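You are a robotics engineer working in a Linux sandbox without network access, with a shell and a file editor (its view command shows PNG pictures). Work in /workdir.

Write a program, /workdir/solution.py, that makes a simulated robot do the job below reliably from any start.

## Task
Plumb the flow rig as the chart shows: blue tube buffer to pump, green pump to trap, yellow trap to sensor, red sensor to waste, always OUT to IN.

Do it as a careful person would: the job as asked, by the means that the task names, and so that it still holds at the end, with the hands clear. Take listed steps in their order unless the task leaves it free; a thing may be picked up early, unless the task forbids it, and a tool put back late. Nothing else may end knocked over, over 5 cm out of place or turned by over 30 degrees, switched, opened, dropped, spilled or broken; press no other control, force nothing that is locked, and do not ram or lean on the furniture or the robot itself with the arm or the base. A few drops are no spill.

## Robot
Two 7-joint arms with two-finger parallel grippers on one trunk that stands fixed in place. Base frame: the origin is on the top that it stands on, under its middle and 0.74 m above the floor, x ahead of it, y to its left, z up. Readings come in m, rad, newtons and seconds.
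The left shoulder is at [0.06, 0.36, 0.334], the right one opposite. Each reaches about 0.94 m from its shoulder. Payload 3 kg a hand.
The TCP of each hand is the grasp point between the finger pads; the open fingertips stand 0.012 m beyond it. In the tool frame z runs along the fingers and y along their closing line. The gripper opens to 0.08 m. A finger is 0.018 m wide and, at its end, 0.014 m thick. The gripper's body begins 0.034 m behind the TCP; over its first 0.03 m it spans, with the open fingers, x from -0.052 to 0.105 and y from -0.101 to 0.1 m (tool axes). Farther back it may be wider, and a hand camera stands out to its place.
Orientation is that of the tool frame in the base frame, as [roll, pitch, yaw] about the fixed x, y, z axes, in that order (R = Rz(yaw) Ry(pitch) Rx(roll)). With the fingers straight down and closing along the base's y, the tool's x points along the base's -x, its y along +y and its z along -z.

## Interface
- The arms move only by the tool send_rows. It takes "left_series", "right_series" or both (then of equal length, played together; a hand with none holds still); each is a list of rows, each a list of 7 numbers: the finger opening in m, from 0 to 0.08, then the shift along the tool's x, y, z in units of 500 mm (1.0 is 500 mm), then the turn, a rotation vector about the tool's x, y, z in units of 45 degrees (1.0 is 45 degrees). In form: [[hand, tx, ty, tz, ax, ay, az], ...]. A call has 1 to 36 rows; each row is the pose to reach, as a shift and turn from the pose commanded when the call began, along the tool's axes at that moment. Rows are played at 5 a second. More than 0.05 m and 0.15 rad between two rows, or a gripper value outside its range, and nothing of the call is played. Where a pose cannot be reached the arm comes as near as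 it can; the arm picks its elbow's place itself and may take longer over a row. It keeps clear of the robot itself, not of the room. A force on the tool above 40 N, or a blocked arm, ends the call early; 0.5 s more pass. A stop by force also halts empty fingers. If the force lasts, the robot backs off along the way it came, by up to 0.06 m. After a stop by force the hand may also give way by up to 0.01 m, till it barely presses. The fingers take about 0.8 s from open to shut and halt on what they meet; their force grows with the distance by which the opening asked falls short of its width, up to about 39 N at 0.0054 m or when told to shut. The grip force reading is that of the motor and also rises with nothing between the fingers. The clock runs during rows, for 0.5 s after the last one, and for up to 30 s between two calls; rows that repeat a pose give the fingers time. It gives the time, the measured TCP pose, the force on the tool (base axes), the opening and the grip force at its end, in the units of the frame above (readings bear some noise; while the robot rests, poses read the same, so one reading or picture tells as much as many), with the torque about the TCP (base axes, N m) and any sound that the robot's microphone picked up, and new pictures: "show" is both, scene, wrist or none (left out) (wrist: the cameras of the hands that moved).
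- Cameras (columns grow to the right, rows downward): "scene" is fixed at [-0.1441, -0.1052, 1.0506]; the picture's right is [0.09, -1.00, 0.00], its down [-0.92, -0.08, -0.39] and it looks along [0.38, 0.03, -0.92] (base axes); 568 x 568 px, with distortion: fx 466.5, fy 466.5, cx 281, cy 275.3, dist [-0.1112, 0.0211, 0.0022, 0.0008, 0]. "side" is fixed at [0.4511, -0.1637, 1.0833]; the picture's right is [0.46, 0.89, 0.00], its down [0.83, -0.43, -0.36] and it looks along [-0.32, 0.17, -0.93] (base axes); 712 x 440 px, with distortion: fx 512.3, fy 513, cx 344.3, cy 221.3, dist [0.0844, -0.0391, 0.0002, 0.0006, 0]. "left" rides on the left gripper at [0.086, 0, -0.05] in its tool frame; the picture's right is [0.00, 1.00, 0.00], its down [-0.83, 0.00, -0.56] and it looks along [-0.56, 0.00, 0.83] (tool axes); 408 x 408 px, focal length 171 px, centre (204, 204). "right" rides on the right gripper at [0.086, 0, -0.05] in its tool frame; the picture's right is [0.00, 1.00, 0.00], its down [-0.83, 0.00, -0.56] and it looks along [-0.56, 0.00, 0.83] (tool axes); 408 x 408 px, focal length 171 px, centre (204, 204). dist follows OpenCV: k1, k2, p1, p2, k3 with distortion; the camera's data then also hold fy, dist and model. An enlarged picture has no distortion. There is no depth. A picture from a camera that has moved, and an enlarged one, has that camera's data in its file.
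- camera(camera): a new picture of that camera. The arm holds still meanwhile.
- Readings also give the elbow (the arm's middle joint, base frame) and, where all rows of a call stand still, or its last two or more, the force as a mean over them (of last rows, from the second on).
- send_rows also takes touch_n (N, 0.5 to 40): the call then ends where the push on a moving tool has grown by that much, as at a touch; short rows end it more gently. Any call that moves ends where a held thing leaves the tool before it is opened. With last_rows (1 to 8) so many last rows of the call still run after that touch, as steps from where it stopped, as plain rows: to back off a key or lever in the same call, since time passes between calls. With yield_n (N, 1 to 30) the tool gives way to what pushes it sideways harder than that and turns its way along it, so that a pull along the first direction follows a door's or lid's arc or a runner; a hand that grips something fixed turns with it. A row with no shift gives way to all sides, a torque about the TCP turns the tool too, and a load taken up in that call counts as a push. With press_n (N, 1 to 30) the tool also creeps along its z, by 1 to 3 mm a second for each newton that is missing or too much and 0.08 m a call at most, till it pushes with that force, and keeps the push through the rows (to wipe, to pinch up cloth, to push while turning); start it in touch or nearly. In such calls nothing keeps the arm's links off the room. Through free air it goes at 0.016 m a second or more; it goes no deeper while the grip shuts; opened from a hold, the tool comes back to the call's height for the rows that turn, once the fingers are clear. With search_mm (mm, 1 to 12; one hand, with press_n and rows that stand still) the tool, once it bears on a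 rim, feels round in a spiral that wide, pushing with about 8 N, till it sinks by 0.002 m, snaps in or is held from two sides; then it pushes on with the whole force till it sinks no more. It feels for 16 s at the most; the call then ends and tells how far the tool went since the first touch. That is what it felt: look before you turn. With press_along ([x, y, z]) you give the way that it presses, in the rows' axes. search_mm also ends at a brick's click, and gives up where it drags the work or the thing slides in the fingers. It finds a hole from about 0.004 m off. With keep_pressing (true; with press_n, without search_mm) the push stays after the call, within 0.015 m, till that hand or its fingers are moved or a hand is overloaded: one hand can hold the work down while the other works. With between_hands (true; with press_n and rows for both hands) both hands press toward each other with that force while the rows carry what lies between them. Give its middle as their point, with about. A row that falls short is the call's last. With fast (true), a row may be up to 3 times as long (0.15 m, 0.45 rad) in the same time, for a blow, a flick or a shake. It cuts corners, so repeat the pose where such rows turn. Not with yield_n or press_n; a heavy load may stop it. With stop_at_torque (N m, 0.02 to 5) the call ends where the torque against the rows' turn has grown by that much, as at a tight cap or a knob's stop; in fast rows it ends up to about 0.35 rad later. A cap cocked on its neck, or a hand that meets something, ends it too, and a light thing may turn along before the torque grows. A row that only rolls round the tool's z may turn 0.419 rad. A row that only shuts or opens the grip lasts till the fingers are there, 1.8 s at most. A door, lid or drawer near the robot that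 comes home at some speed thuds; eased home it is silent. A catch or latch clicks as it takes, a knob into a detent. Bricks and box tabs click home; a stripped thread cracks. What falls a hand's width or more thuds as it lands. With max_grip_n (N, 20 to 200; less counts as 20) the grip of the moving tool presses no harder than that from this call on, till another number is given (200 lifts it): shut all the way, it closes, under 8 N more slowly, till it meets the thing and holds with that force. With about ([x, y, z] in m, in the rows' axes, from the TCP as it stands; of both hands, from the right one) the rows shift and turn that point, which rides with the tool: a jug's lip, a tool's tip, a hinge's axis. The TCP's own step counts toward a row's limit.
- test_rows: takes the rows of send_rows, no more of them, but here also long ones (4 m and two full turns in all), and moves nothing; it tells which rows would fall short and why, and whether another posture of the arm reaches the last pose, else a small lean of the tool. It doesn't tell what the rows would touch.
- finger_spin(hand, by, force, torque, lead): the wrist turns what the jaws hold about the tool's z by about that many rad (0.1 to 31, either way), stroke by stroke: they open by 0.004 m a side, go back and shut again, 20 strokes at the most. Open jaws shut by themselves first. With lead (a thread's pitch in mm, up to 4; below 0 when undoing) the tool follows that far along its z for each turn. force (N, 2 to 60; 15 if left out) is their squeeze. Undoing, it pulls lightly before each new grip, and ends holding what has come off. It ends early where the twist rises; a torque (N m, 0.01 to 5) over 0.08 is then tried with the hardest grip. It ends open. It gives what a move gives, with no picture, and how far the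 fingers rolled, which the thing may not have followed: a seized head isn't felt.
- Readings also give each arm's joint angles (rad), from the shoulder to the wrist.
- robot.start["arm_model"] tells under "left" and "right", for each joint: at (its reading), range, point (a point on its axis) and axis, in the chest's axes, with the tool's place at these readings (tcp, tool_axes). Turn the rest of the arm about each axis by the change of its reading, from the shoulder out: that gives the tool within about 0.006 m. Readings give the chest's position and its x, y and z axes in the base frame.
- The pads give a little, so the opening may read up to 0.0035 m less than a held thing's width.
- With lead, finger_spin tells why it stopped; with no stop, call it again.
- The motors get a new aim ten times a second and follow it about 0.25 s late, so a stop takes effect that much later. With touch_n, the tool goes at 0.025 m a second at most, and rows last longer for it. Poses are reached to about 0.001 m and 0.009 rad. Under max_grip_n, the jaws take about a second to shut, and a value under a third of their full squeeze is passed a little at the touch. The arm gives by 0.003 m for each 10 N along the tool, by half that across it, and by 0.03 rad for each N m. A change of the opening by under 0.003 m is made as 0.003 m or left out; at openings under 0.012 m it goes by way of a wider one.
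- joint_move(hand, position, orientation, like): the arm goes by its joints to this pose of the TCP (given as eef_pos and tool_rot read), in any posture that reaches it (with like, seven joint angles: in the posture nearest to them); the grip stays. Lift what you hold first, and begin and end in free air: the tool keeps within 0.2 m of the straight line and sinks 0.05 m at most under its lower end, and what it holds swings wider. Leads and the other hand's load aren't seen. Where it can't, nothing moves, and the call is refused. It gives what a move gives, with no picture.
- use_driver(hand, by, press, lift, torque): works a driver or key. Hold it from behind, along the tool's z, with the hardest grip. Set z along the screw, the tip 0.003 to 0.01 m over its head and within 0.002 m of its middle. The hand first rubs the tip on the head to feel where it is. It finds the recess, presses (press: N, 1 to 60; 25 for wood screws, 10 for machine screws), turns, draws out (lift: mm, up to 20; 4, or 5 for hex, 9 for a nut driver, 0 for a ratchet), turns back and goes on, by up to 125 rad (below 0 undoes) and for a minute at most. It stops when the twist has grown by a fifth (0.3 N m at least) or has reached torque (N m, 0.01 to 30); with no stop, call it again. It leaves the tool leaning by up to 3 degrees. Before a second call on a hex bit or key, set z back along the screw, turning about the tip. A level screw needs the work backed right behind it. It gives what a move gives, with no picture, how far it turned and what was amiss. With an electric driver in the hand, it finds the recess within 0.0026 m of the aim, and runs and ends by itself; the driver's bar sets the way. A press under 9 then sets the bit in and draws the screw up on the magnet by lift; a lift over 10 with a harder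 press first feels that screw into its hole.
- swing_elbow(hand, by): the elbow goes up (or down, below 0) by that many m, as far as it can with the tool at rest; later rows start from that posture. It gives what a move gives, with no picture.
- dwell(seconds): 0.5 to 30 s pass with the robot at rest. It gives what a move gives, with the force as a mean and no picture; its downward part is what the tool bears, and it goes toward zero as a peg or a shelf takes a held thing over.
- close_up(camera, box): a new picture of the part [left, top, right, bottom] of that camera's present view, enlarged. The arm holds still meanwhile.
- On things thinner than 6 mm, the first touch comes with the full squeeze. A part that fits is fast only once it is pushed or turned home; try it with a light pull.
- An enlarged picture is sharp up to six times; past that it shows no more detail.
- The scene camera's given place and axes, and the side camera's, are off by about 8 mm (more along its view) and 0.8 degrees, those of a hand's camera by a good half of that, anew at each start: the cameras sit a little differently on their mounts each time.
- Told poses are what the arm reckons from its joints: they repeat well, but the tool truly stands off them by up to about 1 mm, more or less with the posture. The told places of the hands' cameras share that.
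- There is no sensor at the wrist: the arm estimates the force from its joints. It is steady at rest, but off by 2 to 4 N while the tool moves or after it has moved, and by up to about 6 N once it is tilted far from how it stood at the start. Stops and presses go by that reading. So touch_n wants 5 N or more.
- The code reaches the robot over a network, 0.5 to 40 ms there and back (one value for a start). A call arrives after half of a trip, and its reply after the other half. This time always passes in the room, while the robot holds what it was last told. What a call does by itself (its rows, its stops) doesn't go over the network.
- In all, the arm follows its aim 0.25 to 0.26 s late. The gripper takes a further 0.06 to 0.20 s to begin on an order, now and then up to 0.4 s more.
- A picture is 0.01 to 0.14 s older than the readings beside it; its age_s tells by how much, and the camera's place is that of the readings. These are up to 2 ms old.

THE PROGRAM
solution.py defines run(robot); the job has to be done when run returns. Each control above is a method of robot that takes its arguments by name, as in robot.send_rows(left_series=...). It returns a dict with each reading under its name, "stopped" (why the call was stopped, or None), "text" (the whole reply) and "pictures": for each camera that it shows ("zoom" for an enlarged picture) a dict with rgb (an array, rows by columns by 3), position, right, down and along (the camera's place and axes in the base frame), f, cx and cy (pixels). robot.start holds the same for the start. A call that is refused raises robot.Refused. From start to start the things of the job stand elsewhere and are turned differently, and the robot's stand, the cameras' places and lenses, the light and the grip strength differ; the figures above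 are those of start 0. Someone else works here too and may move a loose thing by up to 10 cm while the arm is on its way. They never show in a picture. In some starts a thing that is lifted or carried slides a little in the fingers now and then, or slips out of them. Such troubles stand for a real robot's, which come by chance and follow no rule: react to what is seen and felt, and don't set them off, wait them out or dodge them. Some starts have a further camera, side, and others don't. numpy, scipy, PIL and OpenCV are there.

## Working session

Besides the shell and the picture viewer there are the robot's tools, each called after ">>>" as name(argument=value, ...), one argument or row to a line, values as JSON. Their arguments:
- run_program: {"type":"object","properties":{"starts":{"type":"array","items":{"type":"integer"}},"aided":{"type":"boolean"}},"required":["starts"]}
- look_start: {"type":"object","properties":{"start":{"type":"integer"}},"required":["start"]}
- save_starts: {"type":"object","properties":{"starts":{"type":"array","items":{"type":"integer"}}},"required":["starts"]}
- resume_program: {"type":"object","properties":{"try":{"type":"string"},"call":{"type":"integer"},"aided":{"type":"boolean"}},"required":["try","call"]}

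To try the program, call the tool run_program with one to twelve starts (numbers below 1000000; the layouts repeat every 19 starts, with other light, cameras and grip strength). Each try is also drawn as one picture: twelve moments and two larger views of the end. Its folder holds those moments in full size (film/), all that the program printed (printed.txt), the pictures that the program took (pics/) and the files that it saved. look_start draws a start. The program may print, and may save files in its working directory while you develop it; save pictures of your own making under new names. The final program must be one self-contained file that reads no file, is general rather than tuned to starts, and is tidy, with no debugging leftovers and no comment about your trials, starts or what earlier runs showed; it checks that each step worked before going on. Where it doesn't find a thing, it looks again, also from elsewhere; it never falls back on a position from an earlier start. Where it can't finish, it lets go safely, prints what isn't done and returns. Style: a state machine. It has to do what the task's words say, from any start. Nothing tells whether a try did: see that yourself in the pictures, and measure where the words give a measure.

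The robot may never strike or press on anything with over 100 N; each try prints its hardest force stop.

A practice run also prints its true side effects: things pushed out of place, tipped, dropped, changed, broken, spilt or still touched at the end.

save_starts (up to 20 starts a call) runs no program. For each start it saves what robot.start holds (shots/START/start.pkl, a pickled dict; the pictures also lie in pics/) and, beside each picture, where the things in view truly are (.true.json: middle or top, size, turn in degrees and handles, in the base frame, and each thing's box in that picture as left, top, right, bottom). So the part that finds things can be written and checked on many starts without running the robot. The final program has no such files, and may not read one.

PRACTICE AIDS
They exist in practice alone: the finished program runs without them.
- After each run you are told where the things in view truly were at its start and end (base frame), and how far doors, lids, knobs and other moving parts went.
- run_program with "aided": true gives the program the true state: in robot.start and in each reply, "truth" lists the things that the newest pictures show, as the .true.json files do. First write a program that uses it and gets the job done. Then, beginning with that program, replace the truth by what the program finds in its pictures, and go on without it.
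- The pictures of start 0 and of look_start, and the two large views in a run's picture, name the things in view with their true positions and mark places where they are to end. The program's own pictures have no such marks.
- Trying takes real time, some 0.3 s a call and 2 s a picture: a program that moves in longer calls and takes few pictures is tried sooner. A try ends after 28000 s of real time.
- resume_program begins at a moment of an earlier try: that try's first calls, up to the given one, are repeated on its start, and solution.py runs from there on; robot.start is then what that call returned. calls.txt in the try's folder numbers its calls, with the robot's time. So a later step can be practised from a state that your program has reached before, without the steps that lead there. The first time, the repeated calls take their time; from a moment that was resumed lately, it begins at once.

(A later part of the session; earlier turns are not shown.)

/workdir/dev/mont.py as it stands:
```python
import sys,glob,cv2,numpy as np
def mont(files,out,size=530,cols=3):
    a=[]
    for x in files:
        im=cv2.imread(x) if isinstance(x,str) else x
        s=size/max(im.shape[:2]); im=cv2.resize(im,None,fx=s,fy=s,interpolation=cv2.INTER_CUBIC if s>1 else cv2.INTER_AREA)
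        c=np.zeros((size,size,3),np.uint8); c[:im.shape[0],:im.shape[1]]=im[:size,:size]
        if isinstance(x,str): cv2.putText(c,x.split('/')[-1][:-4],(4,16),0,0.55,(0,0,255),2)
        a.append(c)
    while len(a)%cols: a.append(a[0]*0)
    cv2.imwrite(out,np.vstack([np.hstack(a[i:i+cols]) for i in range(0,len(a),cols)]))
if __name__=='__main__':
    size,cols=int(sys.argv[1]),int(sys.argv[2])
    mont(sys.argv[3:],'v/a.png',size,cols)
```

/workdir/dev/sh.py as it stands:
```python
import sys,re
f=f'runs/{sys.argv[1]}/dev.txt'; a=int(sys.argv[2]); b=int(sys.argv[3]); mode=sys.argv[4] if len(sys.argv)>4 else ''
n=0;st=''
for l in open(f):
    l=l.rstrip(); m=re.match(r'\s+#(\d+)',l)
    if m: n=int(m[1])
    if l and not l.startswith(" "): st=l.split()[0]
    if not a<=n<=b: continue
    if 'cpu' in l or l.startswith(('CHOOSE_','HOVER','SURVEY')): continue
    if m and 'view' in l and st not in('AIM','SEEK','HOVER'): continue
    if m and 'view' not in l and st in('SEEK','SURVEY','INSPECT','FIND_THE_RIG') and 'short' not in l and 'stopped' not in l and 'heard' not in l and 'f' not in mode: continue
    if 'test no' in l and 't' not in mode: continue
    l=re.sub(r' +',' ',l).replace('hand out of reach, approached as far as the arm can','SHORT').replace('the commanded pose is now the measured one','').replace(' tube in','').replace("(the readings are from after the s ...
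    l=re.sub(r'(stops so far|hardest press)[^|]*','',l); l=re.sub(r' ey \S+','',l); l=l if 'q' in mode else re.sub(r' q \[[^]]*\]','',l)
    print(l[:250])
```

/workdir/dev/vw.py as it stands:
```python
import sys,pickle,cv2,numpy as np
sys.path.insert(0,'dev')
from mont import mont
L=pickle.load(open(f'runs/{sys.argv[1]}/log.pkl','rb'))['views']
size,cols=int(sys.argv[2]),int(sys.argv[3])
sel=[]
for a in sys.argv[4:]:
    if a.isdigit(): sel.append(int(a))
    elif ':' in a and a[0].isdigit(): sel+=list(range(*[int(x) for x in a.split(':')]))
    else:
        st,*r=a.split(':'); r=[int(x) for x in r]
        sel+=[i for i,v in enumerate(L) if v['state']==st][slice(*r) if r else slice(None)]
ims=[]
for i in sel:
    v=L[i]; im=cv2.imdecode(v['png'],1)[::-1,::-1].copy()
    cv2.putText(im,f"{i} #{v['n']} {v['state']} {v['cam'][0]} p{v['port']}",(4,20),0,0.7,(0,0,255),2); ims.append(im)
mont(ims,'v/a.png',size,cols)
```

```bash
cd /workdir; for s in 38 40 44; do echo "=== $s"; python3 dev/sum.py 029_start$s | sed -E 's/ q[0-9]+//g; s/ aim[0-9]+//g' | cut -c1-190 | head -42; done
```

```text
=== 38

#40 b:BUFFO r v11 c(248,-47,6 h-2 p0) c(240,-93,6 h-4 p0) G(y-2 t26 s-7 $0.1 plug) w11.7 P !the arm was blocked (arm near th [RECOVER] L(212,120,16 y0 t26)->220,120
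#78 b:BUFFO r v17 c(225,122,6 h-3 p0) G(y-3 t26 s-7 $0.1 plug) w11.7 P <snap@100>
#108 b:PUMPI r v23 c(211,-10,6 h-51 p0) G(y-52 t13 s-38 $5.1) w2.7 L(168,105,25 y-0 t3)->205,105
#141 b:PUMPI r v28 c(209,79,6 h-28 p0) G(y-28 t18 s-11 $0.2 plug) w12.0 P <snap@165>
#173 g:TRAPI r v34 c(161,96,10 h30 p-4) G(y30 t-0 s5 $2.2) w12.0 L(209,105,14 y0 t4)->205,105
#197 g:TRAPI r v38 c(205,104,8 h5 p-6) G(y5 t13 s-7 $0.0 plug) w11.7 P <snap@221>
#226 g:PUMPO r v44 c(122,-78,6 h-66 p0) G(y-36 t-15 s-7 $2.5) w12.0 L(198,-45,17 y-0 t-15)->205,-45
#250 g:PUMPO r v48 c(208,-47,7 h-47 p-3) G(y-17 t13 s-7 $0.8 plug) w11.7 P <snap@274>
#282 y:SENSI r v54 c(255,173,6 h5 p0) c(250,222,6 h6 p0) G(y8 t13 s-29 $4.3) w4.8 L(176,-60,16 y-0 t13)->205,-60
#315 y:SENSI r v59 c(205,-62,7 h-18 p-3) G(y-18 t13 s-7 $0.0 plug) w11.7 P <snap@340>
#348 y:TRAPO r v65 c(222,140,8 h31 p-7) G(y31 t18 s-11 $1.8 plug side-12,21) w11.4 L(188,90,23 y0 t15)->205,90
#376 y:TRAPO r v70 c(194,102,9 h46 p-13) G(y16 t7 s-1 $3.8 side-31,-9) w11.7 L(217,90,17 y0 t19)->220,90
#406 y:TRAPO r v75 c(223,106,10 h47 p-18) G(y7 t7 s-7 $4.9 plug side27,-21) touch w51.0
#425 y:TRAPO r v80 c(223,107,10 h47 p-19) G(y31 t13 s-35 $5.4 side16,-11) w3.0 L(172,16,24 y0 t3)->205,15
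#452 y:TRAPO r v85 c(204,38,8 h29 p-11) G(y19 t7 s-11 $1.5 plug side-23,-8) w11.7 P <snap@476> <pop@480>
#485 r:WASTI l v91 c(262,64,6 h3 p0) c(264,16,6 h8 p0) G(y-7 t-28 s-163 $7.9) w2.4 L(90,-106,22 y30 t-28)->224,-14 [INSPECT]
#527 b:PUMPI l v101 c(192,-39,9 h-39 p-16) G(y-39 t7 s5 $3.4 side-32,11) touch w0.0
#547 b:PUMPI l v106 c(222,-39,6 h-19 p0) G(y-39 t30 s-7 $4.8 plug side-40,1) w0.0
#571 b:PUMPI l v111 c(218,-28,9 h-35 p-15) G(y-25 t7 s-11 $8.2 plug side-22,10) w0.0
#591 b:PUMPI l FOLLOW v116 c(219,-68,20 h-73 p0)
#611 b:PUMPI l v120 c(249,-32,9 h-16 p-12) G(y4 t-15 s-163 $8.7) w3.0 L(200,72,29 y3 t-15) !the tube is caught [RECOVER]
#642 b:PUMPI l v125 c(246,-30,6 h-19 p0) G(y-34 t13 s-122 $8.3) w2.7 L(172,106,18 y-15 t23)->238,29 !the hand doesn't come up [RECOVER] !the hand doesn't come up [RECOVER] !the hand doesn't 
=== 40

#40 b:BUFFO r v11 c(210,-68,6 h-33 p0) c(239,-27,6 h-34 p0) G(y-24 t26 s-7 $0.5 plug) w11.6 P <snap@62>
#70 b:PUMPI r v17 c(214,-38,6 h-70 p0) G(y-30 t18 s-7 $1.6 plug) w11.6 P <snap@94>
#106 g:TRAPI l v23 c(162,-156,6 h0 p0) c(162,-206,6 h1 p0) G(y0 t7 s-7 $1.6) w11.6 L(197,-14,16 y-0 t7)->204,-15
#137 g:TRAPI r v28 c(207,-15,6 h9 p0) G(y9 t13 s-7 $0.0 plug) w11.6 P <snap@161>
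#166 g:PUMPO r v34 c(168,-66,6 h-69 p0) G(y-49 t13 s-7 $1.1 plug) w11.8 P <snap@196>
#204 y:SENSI r v40 c(131,192,6 h-18 p0) c(113,150,7 h-15 p-3) G(y-14 t-28 s-45 $4.5) w2.1 L(161,91,21 y0 t-28)->205,90
#231 y:SENSI r v45 c(152,201,6 h47 p0) c(183,139,12 h44 p-34) G(y44 t-0 s-1 $4.1 side10,35) w11.8 L(226,90,18 y-0 t24)->230,90
#261 y:SENSI r v50 c(158,212,6 h48 p0) G(y48 t13 s-47 $5.6) w2.3 L(161,-60,28 y-0 t3)->205,-60
#288 y:SENSI r v55 c(208,-67,6 h-31 p0) G(y-21 t18 s-11 $0.4 plug) w11.6 P <snap@312>
#320 y:TRAPO r v61 c(223,108,8 h36 p7) G(y46 t-15 s-112 $6.2) w2.5 L(119,-14,29 y30 t-26)->196,60
#347 y:TRAPO r v66 c(171,73,31 h73 p31) G(y73 t26 s-7 $2.4) w11.8 L(218,60,14 y-0 t-5)->220,60
#371 y:TRAPO r v70 c(216,88,7 h41 p-3) G(y45 t-0 s-72 $5.1) w2.7 L(150,14,29 y-15 t-10)->207,12
#398 y:TRAPO r v75 c(203,47,8 h36 p8) G(y26 t18 s-11 $1.8 plug side-31,-9) w11.6 P <snap@422> <pop, thud@426>
#427 r:WASTI r v81 c(188,237,8 h95 p-8) c(239,214,8 h46 p-6) G(y41 t-0 s-104 $7.3 side-2,14) w2.9 L(153,30,17 y-30 t0)->212,43 [INSPECT]
#466 b:PUMPI r v90 c(243,28,7 h-19 p-5) G(y1 t18 s-7 $3.9 plug side8,-12) w11.6 P P P L(225,181,18 y-0 t21)->220,180
#512 b:PUMPI r v98 c(270,178,9 h56 p-15)
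#528 b:PUMPI l v102 c(269,178,9 h57 p-13) G(y-2 t-15 s-78 $5.6) w2.7 L(167,60,16 y-30 t-15)->225,47
#559 b:PUMPI r v107 c(193,119,11 h37 p-32) G(y27 t-0 s5 $3.9 side-7,30) touch w35.5
#578 b:PUMPI r v112 c(193,106,11 h35 p-28) G(y25 t-0 s5 $3.9 side-10,22) touch w34.8
#597 b:PUMPI r v117
#609 b:PUMPI r FOLLOW v121 c(82,-50,8 h-116 p0) G(y34 t-0 s-216 $17.7 side7,-10) w3.2 L(193,180,17 y30 t0)->97,-0
#636 b:PUMPI r v126 c(203,109,16 h13 p-14) G(y-11 t-0 s-94 $5.5) w2.9 L(139,150,20 y30 t0)->197,146
#663 b:PUMPI r v131 c(206,114,47 h-15 p38) G(y-15 t13 s5 $2.2) w11.6 L(180,76,18 y0 t-15)->170,75
#687 b:PUMPI r v135
#699 b:PUMPI r v139 c(219,48,8 h-76 p-7) G(y-20 t13 s-92 $6.0) w2.7 L(178,168,17 y45 t13)->220,178
#726 b:PUMPI r v144 c(201,72,6 h-82 p0) G(y20 t-0 s-39 $7.1 side-24,-28) touch w36.9
#749 b:PUMPI l v149 c(212,69,6 h-86 p0) G(y29 t13 s-76 $12.7 side-21,-12) w2.9 L(194,72,32 y29 t13) !the tube is caught [RECOVER]
#782 b:PUMPI l FOLLOW v154 c(137,-58,15 h-104 p0)
#802 b:PUMPI l v158 c(229,61,8 h-79 p-9) G(y-41 t-0 s-81 $8.4 side-16,30) touch w2.3 L(141,74,33 y-30 t-10)->208,53
#840 b:PUMPI l v163 c(209,56,8 h-60 p5) G(y-20 t30 s5 $6.5 side18,-20) w11.6 L(234,30,16 y0 t24)->229,30
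#870 r:WASTI l v168 c(135,235,7 h102 p-4) c(181,310,9 h101 p-15) G(y102 t26 s-11 $2.8 plug) moved[2.0, -2.4]q0.79
#889 r:WASTI l v173 c(136,235,7 h102 p-4) c(181,309,9 h101 p-15) G(y102 t26 s-11 $2.9 plug) moved[1.6, -2.6]q0.78 w11.6 L(173,59,64 y49 t21)->219,-165
#964 r:WASTI r v178 c(180,276,7 h104 p-5) c(134,169,20 h-96 p-59)
#980 r:WASTI l v182 c(178,277,8 h104 p-6) c(132,165,24 h-88 p-20) G(y-88 t-28 s-16 $3.5 side-1,16) moved[-0.6, -2.4]q0.54
#996 r:WASTI l v187 c(178,277,8 h104 p-6) c(133,165,24 h-87 p-20) G(y-87 t-28 s-7 $3.7 side30,1) moved[-4.4, 2.5]q0.53 w0.0
#1016 r:WASTI l v192 c(177,278,8 h103 p-8) c(136,172,12 h-39 p1) G(y-39 t-28 s-7 $2.3) w11.6 L(196,30,17 y0 t-19)->204,30
#1040 r:WASTI l v196 c(189,80,36 h-130 p-47) G(y62 t13 s-61 $7.0) w2.9 L(161,-135,28 y-0 t3)->219,-134
#1076 r:WASTI r v201 c(194,161,13 h80 p-11) G(y66 t-15 s-120 $8.4) w2.3 L(113,-29,28 y0 t-25)->178,30
#1107 r:WASTI l v206 c(15,-78,9 h152 p-14) G(y-17 t-28 s-79 $5.4 side-2,-6) w2.1 L(176,-179,16 y-30 t-18)->213,-200
#1134 r:WASTI l v211 c(169,-135,9 h142 p-12) G(y10 t-0 s-68 $4.8) w2.3 L(172,-164,15 y-15 t0)
=== 44

#40 b:BUFFO r v11 c(179,-79,6 h1 p0) c(180,-128,7 h0 p-4) G(y11 t22 s-11 $0.7 plug) w11.5 P <snap@85>
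#93 b:PUMPI r v17 c(183,-8,8 h-65 p-9)
#109 b:PUMPI l v21 c(183,-8,8 h-65 p-9) G(y-65 t18 s-7 $0.6 plug) w11.5 P <snap@142>
#154 g:TRAPI r v27 c(227,-178,6 h-34 p0) c(254,-137,6 h-33 p0) G(y-13 t30 s-7 $0.8 plug) w11.5 L(211,-74,76 y6 t30) !the arm was blocked (arm near th [RECOVER]
#214 g:TRAPI r v32 c(223,-74,6 h1 p0) c(229,-178,8 h-31 p-1) G(y1 t13 s-7 $0.0 plug) w11.5 P <snap@238>
#246 g:PUMPO r v38 c(226,-73,6 h-80 p0) G(y-29 t13 s-70 $4.8) w3.2 L(174,-29,33 y15 t3)->229,-25
#273 g:PUMPO r v43 c(222,-50,6 h-72 p0) G(y-20 t13 s-44 $5.0) w2.9 L(162,-30,28 y-0 t3)->204,-30
#300 g:PUMPO r v48 c(211,-34,8 h-65 p-5) G(y-25 t18 s-7 $2.0 plug) w11.5 L(189,-45,24 y0 t11)->204,-45
#334 g:PUMPO r v54 c(202,-50,8 h-64 p-7) G(y-24 t18 s-7 $1.8 plug) w11.5 P <snap@358>
#366 y:SENSI r v60 c(184,154,6 h31 p0) c(157,195,6 h33 p0) G(y31 t13 s-7 $0.0 plug) w11.9 P <snap@390>
#398 y:TRAPO r v66 c(237,207,6 h63 p0) G(y32 t13 s-60 $5.6 side-3,5) w3.2 L(162,59,34 y0 t2)->219,60
#425 y:TRAPO r v71 c(233,40,9 h-27 p-17) G(y-50 t-0 s-73 $5.2) w2.5 L(172,59,20 y15 t0)->231,62
#452 y:TRAPO r v76 c(244,81,11 h10 p-25) G(y-10 t18 s-7 $3.7) w11.5 L(221,75,21 y-0 t34)->229,75
#485 y:TRAPO r v81 c(244,77,10 h1 p-21) G(y1 t13 s-11 $0.9 plug) w11.5 None L(196,0,32 y-0 t24)->204,-0
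#520 y:TRAPO r v87 c(225,-1,11 h-37 p-28) G(y-36 t13 s-61 $5.0) w2.9 L(146,-45,29 y0 t3)->205,-44
#547 y:TRAPO r v92
#562 y:TRAPO r v96
#574 y:TRAPO r v100
#586 y:TRAPO r FOLLOW v104 c(89,201,29 h115 p0)
#606 y:TRAPO r v108
#618 y:TRAPO r v112
#630 y:TRAPO r v116
#642 y:TRAPO r FOLLOW v120 c(91,196,28 h115 p0)
#662 y:TRAPO r v124
#674 y:TRAPO r v128
#686 y:TRAPO r v132
#702 r:WASTI l v136 c(261,2,9 h-17 p-4) c(260,-13,8 h-53 p-1) G(y-49 t-0 s-147 $13.4 side-5,6) touch w3.2 L(98,-138,19 y-45 t1)->190,-110
#729 r:WASTI l v141 c(178,-110,8 h-7 p-10) G(y-7 t13 s-7 $0.5 plug) w11.9 P <snap@753>
#758 r:SENSO l v147 c(248,37,10 h12 p-24) G(y-8 t13 s-16 $13.6 side3,24) touch w38.9
#780 r:SENSO l v152 c(250,29,10 h8 p-25) G(y-2 t22 s-11 $14.8 side24,-1) w11.5 L(230,28,29 y-2 t22)->267,32
#807 r:SENSO l v157 c(247,36,10 h13 p-21) G(y8 t-0 s-40 $13.0 side-28,27) w0.0
#831 r:SENSO r v162 c(230,-24,52 h-40 p16) G(y-40 t18 s-7 $3.9) w11.5 L(216,-58,24 y-0 t2)->219,-60
#863 r:SENSO l v167 c(217,-58,22 h-30 p-7) G(y-30 t13 s-7 $8.2 plug) w0.0
#883 r:SENSO l v172 c(223,-53,25 h-25 p-6) G(y-25 t22 s5 $5.9 side-3,-5) w11.5 L(208,-151,18 y-0 t28)->204,-150
#914 r:SENSO l v177 c(208,-125,7 h-9 p3) G(y11 t18 s-16 $3.4 side-16,-3) w0.0
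#934 r:SENSO l v182 c(222,-120,8 h-4 p5) G(y-4 t7 s-7 $7.6 plug side8,-7) touch w11.5 L(211,-121,28 y-4 t7) !the tube is caught [RECOVER]
#965 r:SENSO l FOLLOW v187 c(200,75,12 h90 p0) G(y-38 t13 s-230 $12.9) w2.5 L(191,-180,16 y-31 t13)->184,14
#993 r:SENSO l v192 c(212,-87,8 h3 p-8) G(y23 t18 s5 $6.1 side-13,-31) touch w38.9
#1015 r:SENSO l v197 c(214,-82,6 h5 p0) G(y5 t13 s-11 $8.1 plug side2,-24) touch w31.7
#1034 r:SENSO l v202 c(221,-79,6 h10 p0) G(y20 t26 s5 $9.4 side-24,-28) touch w35.3
#1056 r:SENSO l FOLLOW v207 c(177,70,12 h98 p0) G(y30 t-0 s-212 $11.1) w0.0
```

```bash
cd /workdir && python3 dev/sh.py 029_start38 464 486 f | cut -c1-200; python3 dev/sh.py 029_start40 418 428 f | cut -c1-200;  python3 dev/vw.py 029_start38 480 4 58 64 69 79 84 85 88 89 90 && cp v/a.png v/b.png; python3 dev/vw.py 029_start40 480 4 74 75 78 79 80 
```

```text
 #464 565.2 r p [0.168 0.0237 0.0591] [19.3 6.8 -0.1] F [0.9, 0.9, 1.2] w 0.0246 
 #465 view 88
 fit yellow [ 0.1 0.6 -0.1] -0.2 0.87
TAKE yellow TRAP OUT right
 #466 568.8 r T p [0.1955 0.0334 0.0198] [19.3 7.3 -0. ] F [-0.5, 1.0, 0.7] w 0.0246 
 #467 570.0 r p [0.1954 0.0334 0.0198] [19.3 7.3 -0. ] F [-0.5, 1.1, 0.6] w 0.0117 
 #468 571.5 r T p [0.1922 0.0323 0.0436] [19.3 7.3 -0. ] F [0.9, 0.6, 1.7] w 0.0117 
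 #469 572.6 r p [0.1923 0.0324 0.0437] [19.3 7.3 -0. ] F [0.8, 0.7, 1.7] w 0.0117 
CARRY yellow TRAP OUT right
 #471 578.0 r T p [0.2351 0.0864 0.0548] [ 0.3 20.6 -0.2] F [1.3, 0.6, 1.6] w 0.0117 
 #472 579.1 r p [0.2337 0.0868 0.0547] [ 0.3 20.6 -0.2] F [1.3, 0.3, 2.8] w 0.0117 
AIM yellow TRAP OUT right
 #473 view 89
 held (array([3.1, 0.6, 0.4]), 4) true (array([ 0.8, 0.2, -0.1]), 4)
 #475 581.8 r p [0.2398 0.0864 0.0549] [-0.2 18.8 0.4] F [0.0, 0.9, 1.4] w 0.0117 
PRESS yellow TRAP OUT right
 #476 586.2 r P p [0.2576 0.0863 0.0557] [-0. 16.5 0.4] F [1.0, 0.8, 0.9] w 0.0117 the right went: [0.009, -0.0001, 0.0006] | heard: snap | | stopped in row 3 (right hand): it sank and bears again, or
 #477 587.6 r p [0.2575 0.0863 0.0557] [ 0. 16.1 0.2] F [0.9, 1.7, 2.6] w 0.0303 
 #478 588.9 r p [0.2509 0.0861 0.0776] [-0.1 16.1 0.3] F [0.0, -1.1, -0.8] w 0.0309 
SEEK red SENSOR OUT right
 #480 591.2 r p [0.2593 0.0012 0.2417] [ 0.2 -19.5 -0.1] F [0.0, 0.3, 1.7] w 0.0801 heard: pop | 
 #481 view 90
 #483 593.0 r p [0.2502 0.0197 0.29 ] [ 0. -0.3 -0.1] F [0.5, 0.3, 0.4] w 0.0801 
 #484 595.2 join r p [ 0.5202 -0.2206 0.5505] [ 0.2 -0.2 0.2] F [1.1, 0.3, 0.9] w 0.0801 
 #485 597.1 join l p [ 0.2497 -0.0201 0.29 ] [-0.1 0.2 -0.1] F [1.0, -0.6, -0.7] w 0.0801 
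 target [0.262 0.0392 0.0064]
 #418 529.1 r p [0.2377 0.0864 0.0541] [ 0.2 12.3 0.1] F [-2.0, 1.0, -0.7] w 0.0116
AIM yellow TRAP OUT right
 #419 view 79
 held (array([-0.1, 0.4, 0.8]), 6) true (array([-0.8, -0.4, 0.7]), 5)
 #421 531.8 r p [0.2465 0.0867 0.0537] [ 0.3 8.3 -0.3] F [-4.0, -0.1, -0.5] w 0.0116
PRESS yellow TRAP OUT right
 #422 536.2 r P p [0.2622 0.0857 0.0549] [0.6 5.6 0.1] F [-3.5, -0.1, -0.3] w 0.0116 the right went: [0.0099, -0.0005, 0.0013] | heard: snap | stopped in row 3 (right hand): it sank and bears again, o
 #423 541.9 r p [0.2618 0.0856 0.0554] [0.5 5.7 0.1] F [-3.7, 0.0, 1.9] w 0.0253
 #424 543.3 r p [0.2586 0.0844 0.0776] [0.4 5.6 0.1] F [-4.4, -1.5, -4.0] w 0.0255
SEEK red SENSOR OUT right
 #426 545.2 r p [0.2625 0.001 0.2417] [ 0.2 -20. 0. ] F [-2.3, -0.9, -1.6] w 0.08 heard: pop, thud
 #427 view 80
 target [0.2146 0.2274 0.0064]
```

View /workdir/v/b.png

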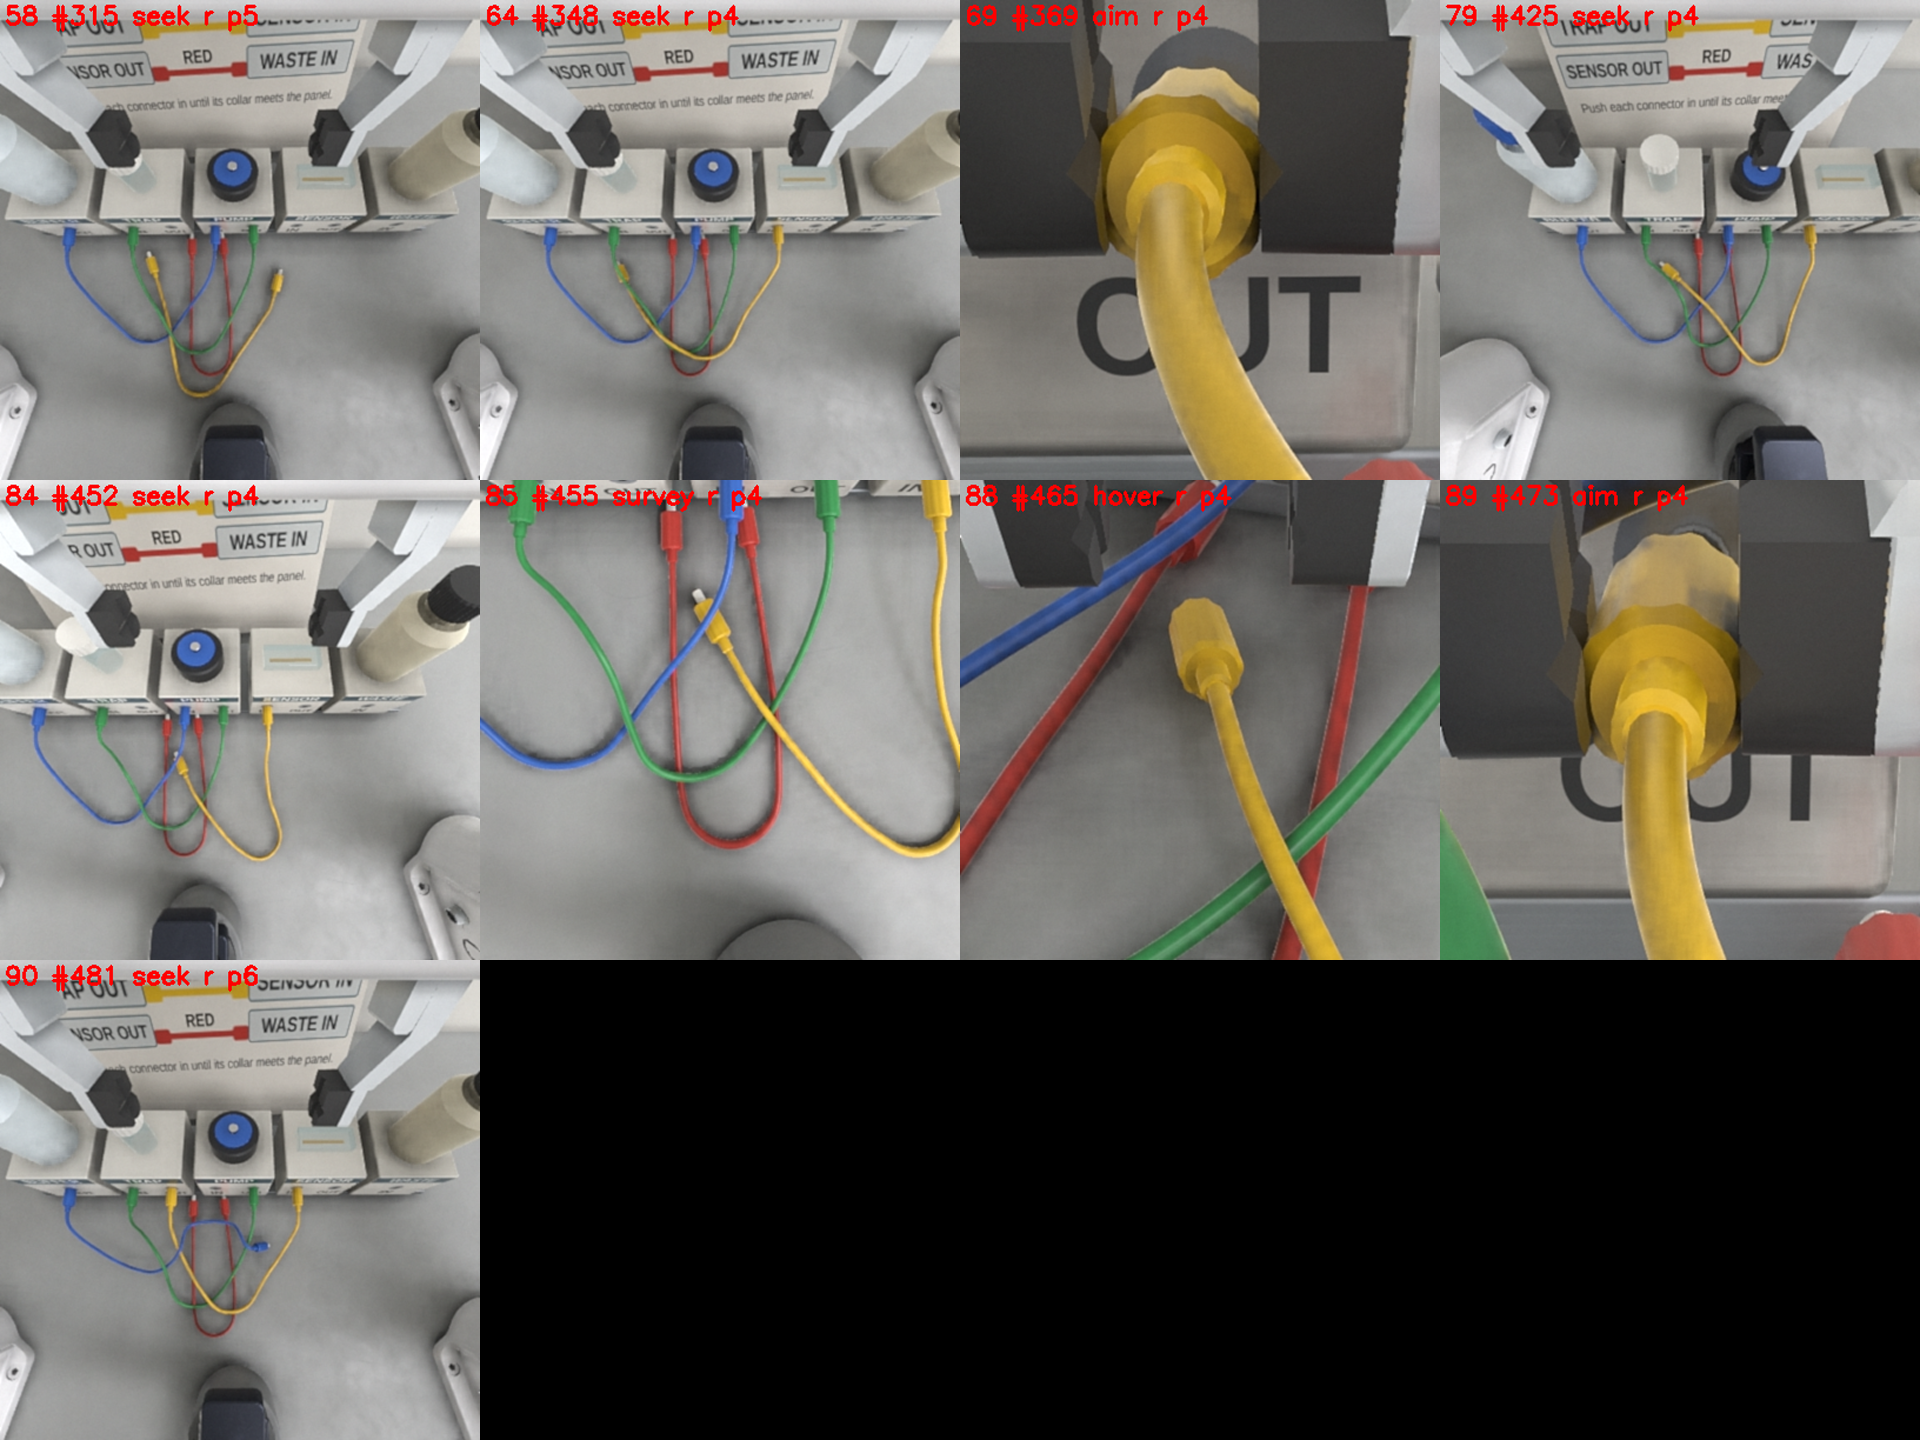

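```bash
cd /workdir && cat > dev/gs.py <<'EOF'
import subprocess,re,glob,sys,numpy as np
rows=[]
for d in sorted(glob.glob('runs/0*_start*')):
    run=d[5:]
    if run[:3] not in sys.argv[1:]: continue
    t=subprocess.run(['python3','dev/sum.py',run],capture_output=True,text=True).stdout
    for l in t.split('\n'):
        m=re.search(r'G\(y(-?\d+) t(-?\d+) s(-?\d+) \$([\d.]+)( plug)?( side(-?\d+),(-?\d+))?\)(.*)',l)
        if not m: continue
        rest=m[9]; w=re.search(r' w([\d.]+)',rest)
        if not w: continue
        w=float(w[1]); s=int(m[3]); side=np.hypot(int(m[7] or 0),int(m[8] or 0))
        ok=(9<w<13.5) if s>-21 else 1.5<w<(13.5 if s>-30 else 7.5)
        rows.append((run,s,side,float(m[4]),bool(m[5]),ok,w,'snap' in rest,'caught' in rest,'pop' in rest,l))
def st(name,f):
    r=[x for x in rows if f(x)]
    print(f"{name:34s} n={len(r):3d} held={sum(x[5] for x in r):3d} empty={sum(x[6]<1.5 for x in r):2d} short={sum(x[6]>14 for x in r):2d} plugfit={sum(x[4] and x[5] for x in r):3d} snap={sum(x[7] for x in r):3d} caught={sum(x[8] for x in r)} pop={sum(x[9] for x in r)}")
for nm,g in (('collar',lambda s:s>-21),('short',lambda s:-85<s<=-21),('long',lambda s:s<=-85)):
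    for a,b in ((0,.1),(.1,16),(16,26),(26,99)): st(f'{nm} side {a}-{b}',lambda x:g(x[1]) and a<=x[2]<b)
    for a,b in ((0,2),(2,4),(4,6),(6,8),(8,99)): st(f'   {nm} cost {a}-{b}',lambda x:g(x[1]) and a<=x[3]<b)
EOF
python3 dev/gs.py 018 021 024 028 029; for s in 39 42 43; do echo "=== $s"; python3 dev/sum.py 029_start$s | sed -E 's/ q[0-9]+//g; s/ aim[0-9]+//g' | grep -v 'svtP' | cut -c1-170 | tail -n +6| head -30; done
```

```text
collar side 0-0.1                  n=302 held=295 empty= 3 short= 3 plugfit=226 snap=205 caught=4 pop=3
collar side 0.1-16                 n= 34 held= 29 empty= 1 short= 3 plugfit= 23 snap= 17 caught=2 pop=1
collar side 16-26                  n= 22 held= 14 empty= 3 short= 5 plugfit=  9 snap=  5 caught=0 pop=3
collar side 26-99                  n= 30 held= 17 empty= 5 short= 7 plugfit= 11 snap= 10 caught=1 pop=4
   collar cost 0-2                 n=246 held=243 empty= 0 short= 3 plugfit=229 snap=210 caught=1 pop=6
   collar cost 2-4                 n= 81 held= 71 empty= 6 short= 4 plugfit= 24 snap= 18 caught=2 pop=1
   collar cost 4-6                 n= 26 held= 22 empty= 3 short= 1 plugfit=  7 snap=  5 caught=1 pop=1
   collar cost 6-8                 n= 18 held= 14 empty= 1 short= 2 plugfit=  8 snap=  3 caught=2 pop=2
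   collar cost 8-99                n= 17 held=  5 empty= 2 short= 8 plugfit=  1 snap=  1 caught=1 pop=1
short side 0-0.1                   n= 63 held= 63 empty= 0 short= 0 plugfit=  0 snap=  0 caught=0 pop=1
short side 0.1-16                  n= 21 held= 18 empty= 3 short= 0 plugfit=  0 snap=  0 caught=3 pop=0
short side 16-26                   n= 17 held= 11 empty= 6 short= 0 plugfit=  0 snap=  0 caught=1 pop=0
short side 26-99                   n=  9 held=  4 empty= 4 short= 1 plugfit=  0 snap=  0 caught=0 pop=1
   short cost 0-2                  n=  0 held=  0 empty= 0 short= 0 plugfit=  0 snap=  0 caught=0 pop=0
   short cost 2-4                  n=  0 held=  0 empty= 0 short= 0 plugfit=  0 snap=  0 caught=0 pop=0
   short cost 4-6                  n= 70 held= 67 empty= 3 short= 0 plugfit=  0 snap=  0 caught=0 pop=1
   short cost 6-8                  n= 28 held= 19 empty= 8 short= 1 plugfit=  0 snap=  0 caught=1 pop=1
   short cost 8-99                 n= 12 held= 10 empty= 2 short= 0 plugfit=  0 snap=  0 caught=3 pop=0
long side 0-0.1                    n= 61 held= 56 empty= 4 short= 0 plugfit=  0 snap=  0 caught=5 pop=2
long side 0.1-16                   n=  9 held=  8 empty= 0 short= 0 plugfit=  0 snap=  0 caught=0 pop=0
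long side 16-26                    n=  6 held=  4 empty= 2 short= 0 plugfit=  0 snap=  0 caught=0 pop=2
long side 26-99                    n=  0 held=  0 empty= 0 short= 0 plugfit=  0 snap=  0 caught=0 pop=0
   long cost 0-2                   n=  0 held=  0 empty= 0 short= 0 plugfit=  0 snap=  0 caught=0 pop=0
   long cost 2-4                   n=  0 held=  0 empty= 0 short= 0 plugfit=  0 snap=  0 caught=0 pop=0
   long cost 4-6                   n= 22 held= 20 empty= 1 short= 0 plugfit=  0 snap=  0 caught=0 pop=0
   long cost 6-8                   n= 39 held= 37 empty= 2 short= 0 plugfit=  0 snap=  0 caught=3 pop=3
   long cost 8-99                  n= 15 held= 11 empty= 3 short= 0 plugfit=  0 snap=  0 caught=2 pop=1
=== 39
#200 g:TRAPI l v34 c(218,-249,7 h1 p-3) c(216,-199,6 h2 p0) G(y2 t-0 s-7 $1.7) w11.8 L(198,-60,15 y0 t0)->205,-60
#231 g:TRAPI r v39 c(208,-60,6 h15 p0) G(y15 t13 s-7 $0.0 plug) touch w11.8 P <snap@255>
#263 g:PUMPO r v45 c(184,-71,6 h-65 p0) G(y-45 t13 s-7 $0.8 plug) w11.9 P <snap@287>
#295 y:SENSI r v51 c(142,193,6 h30 p0) c(170,156,7 h32 p-3) G(y2 t13 s-7 $1.9 plug side-32,-1) w11.8 !the tube is caught [RECOVER]
#322 y:SENSI r v56 c(162,205,6 h41 p0) c(199,146,7 h31 p-3) G(y-9 t18 s-7 $4.3 plug side-27,35) w11.9 <pop@366> P <snap@372> [INSPECT]
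#393 b:BUFFO r v65 c(212,85,11 h56 p-29) G(y26 t-0 s-11 $2.8) w11.7 L(208,79,28 y26 t0) !the tube is caught [RECOVER]
#422 b:BUFFO r FOLLOW v70 c(212,85,11 h56 p0)
#442 b:BUFFO r v74 c(211,91,6 h35 p0) G(y25 t26 s-7 $1.7 plug) w11.7 P <snap@466>
#471 y:TRAPO r v80 c(233,144,6 h59 p0) G(y39 t13 s-68 $6.0 side8,-9) w0.0
#491 y:TRAPO r v85 c(236,129,7 h51 p-4) G(y41 t13 s-86 $5.9 side4,-5) w2.7 L(165,58,28 y-15 t3)->225,70
#518 y:TRAPO r v90 c(231,85,8 h31 p-8) G(y1 t18 s-7 $1.0 plug) w11.7 P <snap@543>
#555 r:WASTI l v96 c(264,29,6 h8 p0) c(264,-26,6 h4 p0) G(y7 t13 s-68 $7.2 side-35,20) w2.9 L(160,-151,20 y0 t13)->223,-143
#582 r:WASTI l v101 c(211,-130,14 h-85 p-38) G(y-36 t13 s-59 $6.0) w2.7 L(162,-150,15 y0 t13)->220,-150
#609 r:WASTI l v106 c(264,46,6 h19 p0) c(242,-32,10 h63 p-20) G(y-33 t-15 s-114 $6.8) w3.4 L(171,-70,28 y-34 t-15) !the tube is caught [RECOVER]
#637 r:WASTI l v111 c(250,-56,11 h50 p-26) c(264,52,6 h21 p0) G(y18 t13 s-70 $9.7 side-12,-16) w3.1 L(164,-0,33 y-15 t3)->226,-6
#664 r:WASTI l v116 c(256,-55,11 h45 p-27) c(249,-1,10 h-3 p-20) G(y-9 t13 s-45 $7.7) w3.2 L(161,0,26 y0 t3)->205,-0
#691 r:WASTI l v121 c(209,4,10 h3 p-19) c(235,-44,6 h47 p0) G(y3 t7 s-7 $3.8 plug side-8,-0) w12.0 P <snap@715>
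#723 r:SENSO l v127 c(215,-136,6 h127 p0) G(y-23 t26 s-1 $6.8) w12.0 L(140,-136,18 y-120 t26)->140,-135
#747 r:SENSO l v131 c(144,-120,8 h117 p-7)
#766 r:SENSO r v135 c(144,-120,8 h117 p-6) G(y107 t-15 s-7 $3.1) w12.0 L(181,-45,16 y1 t-9)->190,-45
#797 r:SENSO l v140 c(185,-58,20 h64 p-12) G(y54 t7 s5 $3.5) w12.0 L(208,-151,16 y0 t19)->205,-150
#827 r:SENSO l v145 c(209,-92,6 h55 p0) G(y35 t13 s-7 $1.0 plug side0,-14) w11.9 P <snap@851> [RESEAT] [INSPECT] [RESEAT] [INSPECT] [FINISH]
=== 42
#217 g:TRAPI r v33 c(207,-46,7 h5 p-3) G(y5 t13 s-7 $0.1 plug) w11.7 P <snap@241>
#246 g:PUMPO r v39 c(167,-76,6 h-71 p0) G(y-61 t13 s-7 $1.0 plug) w11.7 P <snap@273>
#281 y:SENSI r v45 c(260,204,6 h2 p0) c(262,154,6 h2 p0) G(y4 t13 s-61 $4.8 side-0,6) w3.0 L(170,90,20 y-0 t13)->231,91
#308 y:SENSI r v50 c(265,203,6 h7 p0) c(228,86,9 h-5 p-12) G(y-5 t13 s-7 $0.0 plug) w11.5 P <snap@332>
#343 y:TRAPO r v56 c(247,156,7 h34 p-5) G(y37 t-0 s-68 $6.0 side-14,19) w0.0
#363 y:TRAPO r v61
#378 y:TRAPO r v65 c(245,154,8 h41 p-7) G(y27 t13 s-52 $6.4 side-11,21) w0.0
#398 y:TRAPO r FOLLOW v70 c(-4,106,21 h140 p0) G(y-44 t-0 s-234 $10.9) w2.8 L(197,-104,28 y0 t10)->42,39
#433 y:TRAPO r v75 c(168,105,14 h79 p-14) G(y109 t7 s-7 $3.0 plug side-3,8) w11.5 P <snap@457>
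#469 r:WASTI l v81 c(220,16,6 h34 p0) c(194,52,6 h33 p0) G(y24 t-15 s-111 $6.4) w2.3 L(96,-137,15 y-45 t-5)->159,-132
#496 r:WASTI l v86 c(183,-208,6 h-42 p0) G(y-52 t26 s-7 $0.9 plug) touch w11.5 P <snap@521>
#526 r:SENSO l v92 c(197,-24,6 h60 p0) G(y42 t-0 s-69 $5.4) w2.3 L(147,-148,18 y-15 t0)->204,-156
#553 r:SENSO l v97 c(230,-126,6 h34 p0) G(y4 t26 s-7 $1.2 plug) w11.7 P <snap@577> [INSPECT] [RESEAT] [RESEAT] [INSPECT] [FINISH]
=== 43
#166 g:PUMPO r v34 c(175,-76,6 h-69 p0) G(y-59 t13 s-7 $0.8 plug) w12.0 P <snap@190>
#198 y:SENSI r v40 c(180,174,6 h16 p0) c(196,126,6 h17 p0) G(y-13 t7 s-7 $4.2 plug side17,-35) w11.8 P <snap@222>
#227 y:TRAPO r v46 c(202,166,7 h56 p-4) G(y36 t7 s-16 $3.6 side-30,1) w11.8 L(214,75,16 y0 t12)->230,75
#251 y:TRAPO r v50 c(233,94,10 h5 p-18) G(y5 t7 s-11 $1.5 plug side1,-12) w11.5 P <snap@275>
#280 r:WASTI r v56 c(250,184,6 h36 p0) c(268,158,6 h41 p0) G(y35 t-15 s-158 $10.3) w2.8 L(110,-127,20 y60 t-15)->178,15
#314 r:WASTI l v61 c(111,24,8 h103 p-7) c(170,10,6 h53 p0) G(y43 t-0 s-1 $5.6) w11.8 L(187,-45,28 y27 t-0) !the tube is caught [RECOVER]
#342 r:WASTI l v66 c(111,18,7 h85 p-3) c(188,-43,8 h26 p6) G(y28 t-15 s-52 $4.8 side-7,-4) w3.1 L(167,-179,17 y0 t-15)->220,-180
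#369 r:WASTI l v71 c(218,-183,6 h-12 p0) G(y-12 t26 s-7 $0.9 plug) w11.8 P <snap@393>
#398 r:SENSO l v77 c(113,-55,6 h88 p0) G(y48 t-28 s-7 $3.9) w11.8 L(197,-134,20 y0 t-18)->205,-135
#428 r:SENSO l v81 c(221,-125,6 h39 p0) G(y9 t18 s-7 $0.8 plug) w11.8 P <snap@452> [INSPECT] [RESEAT] [INSPECT] [FINISH]
```

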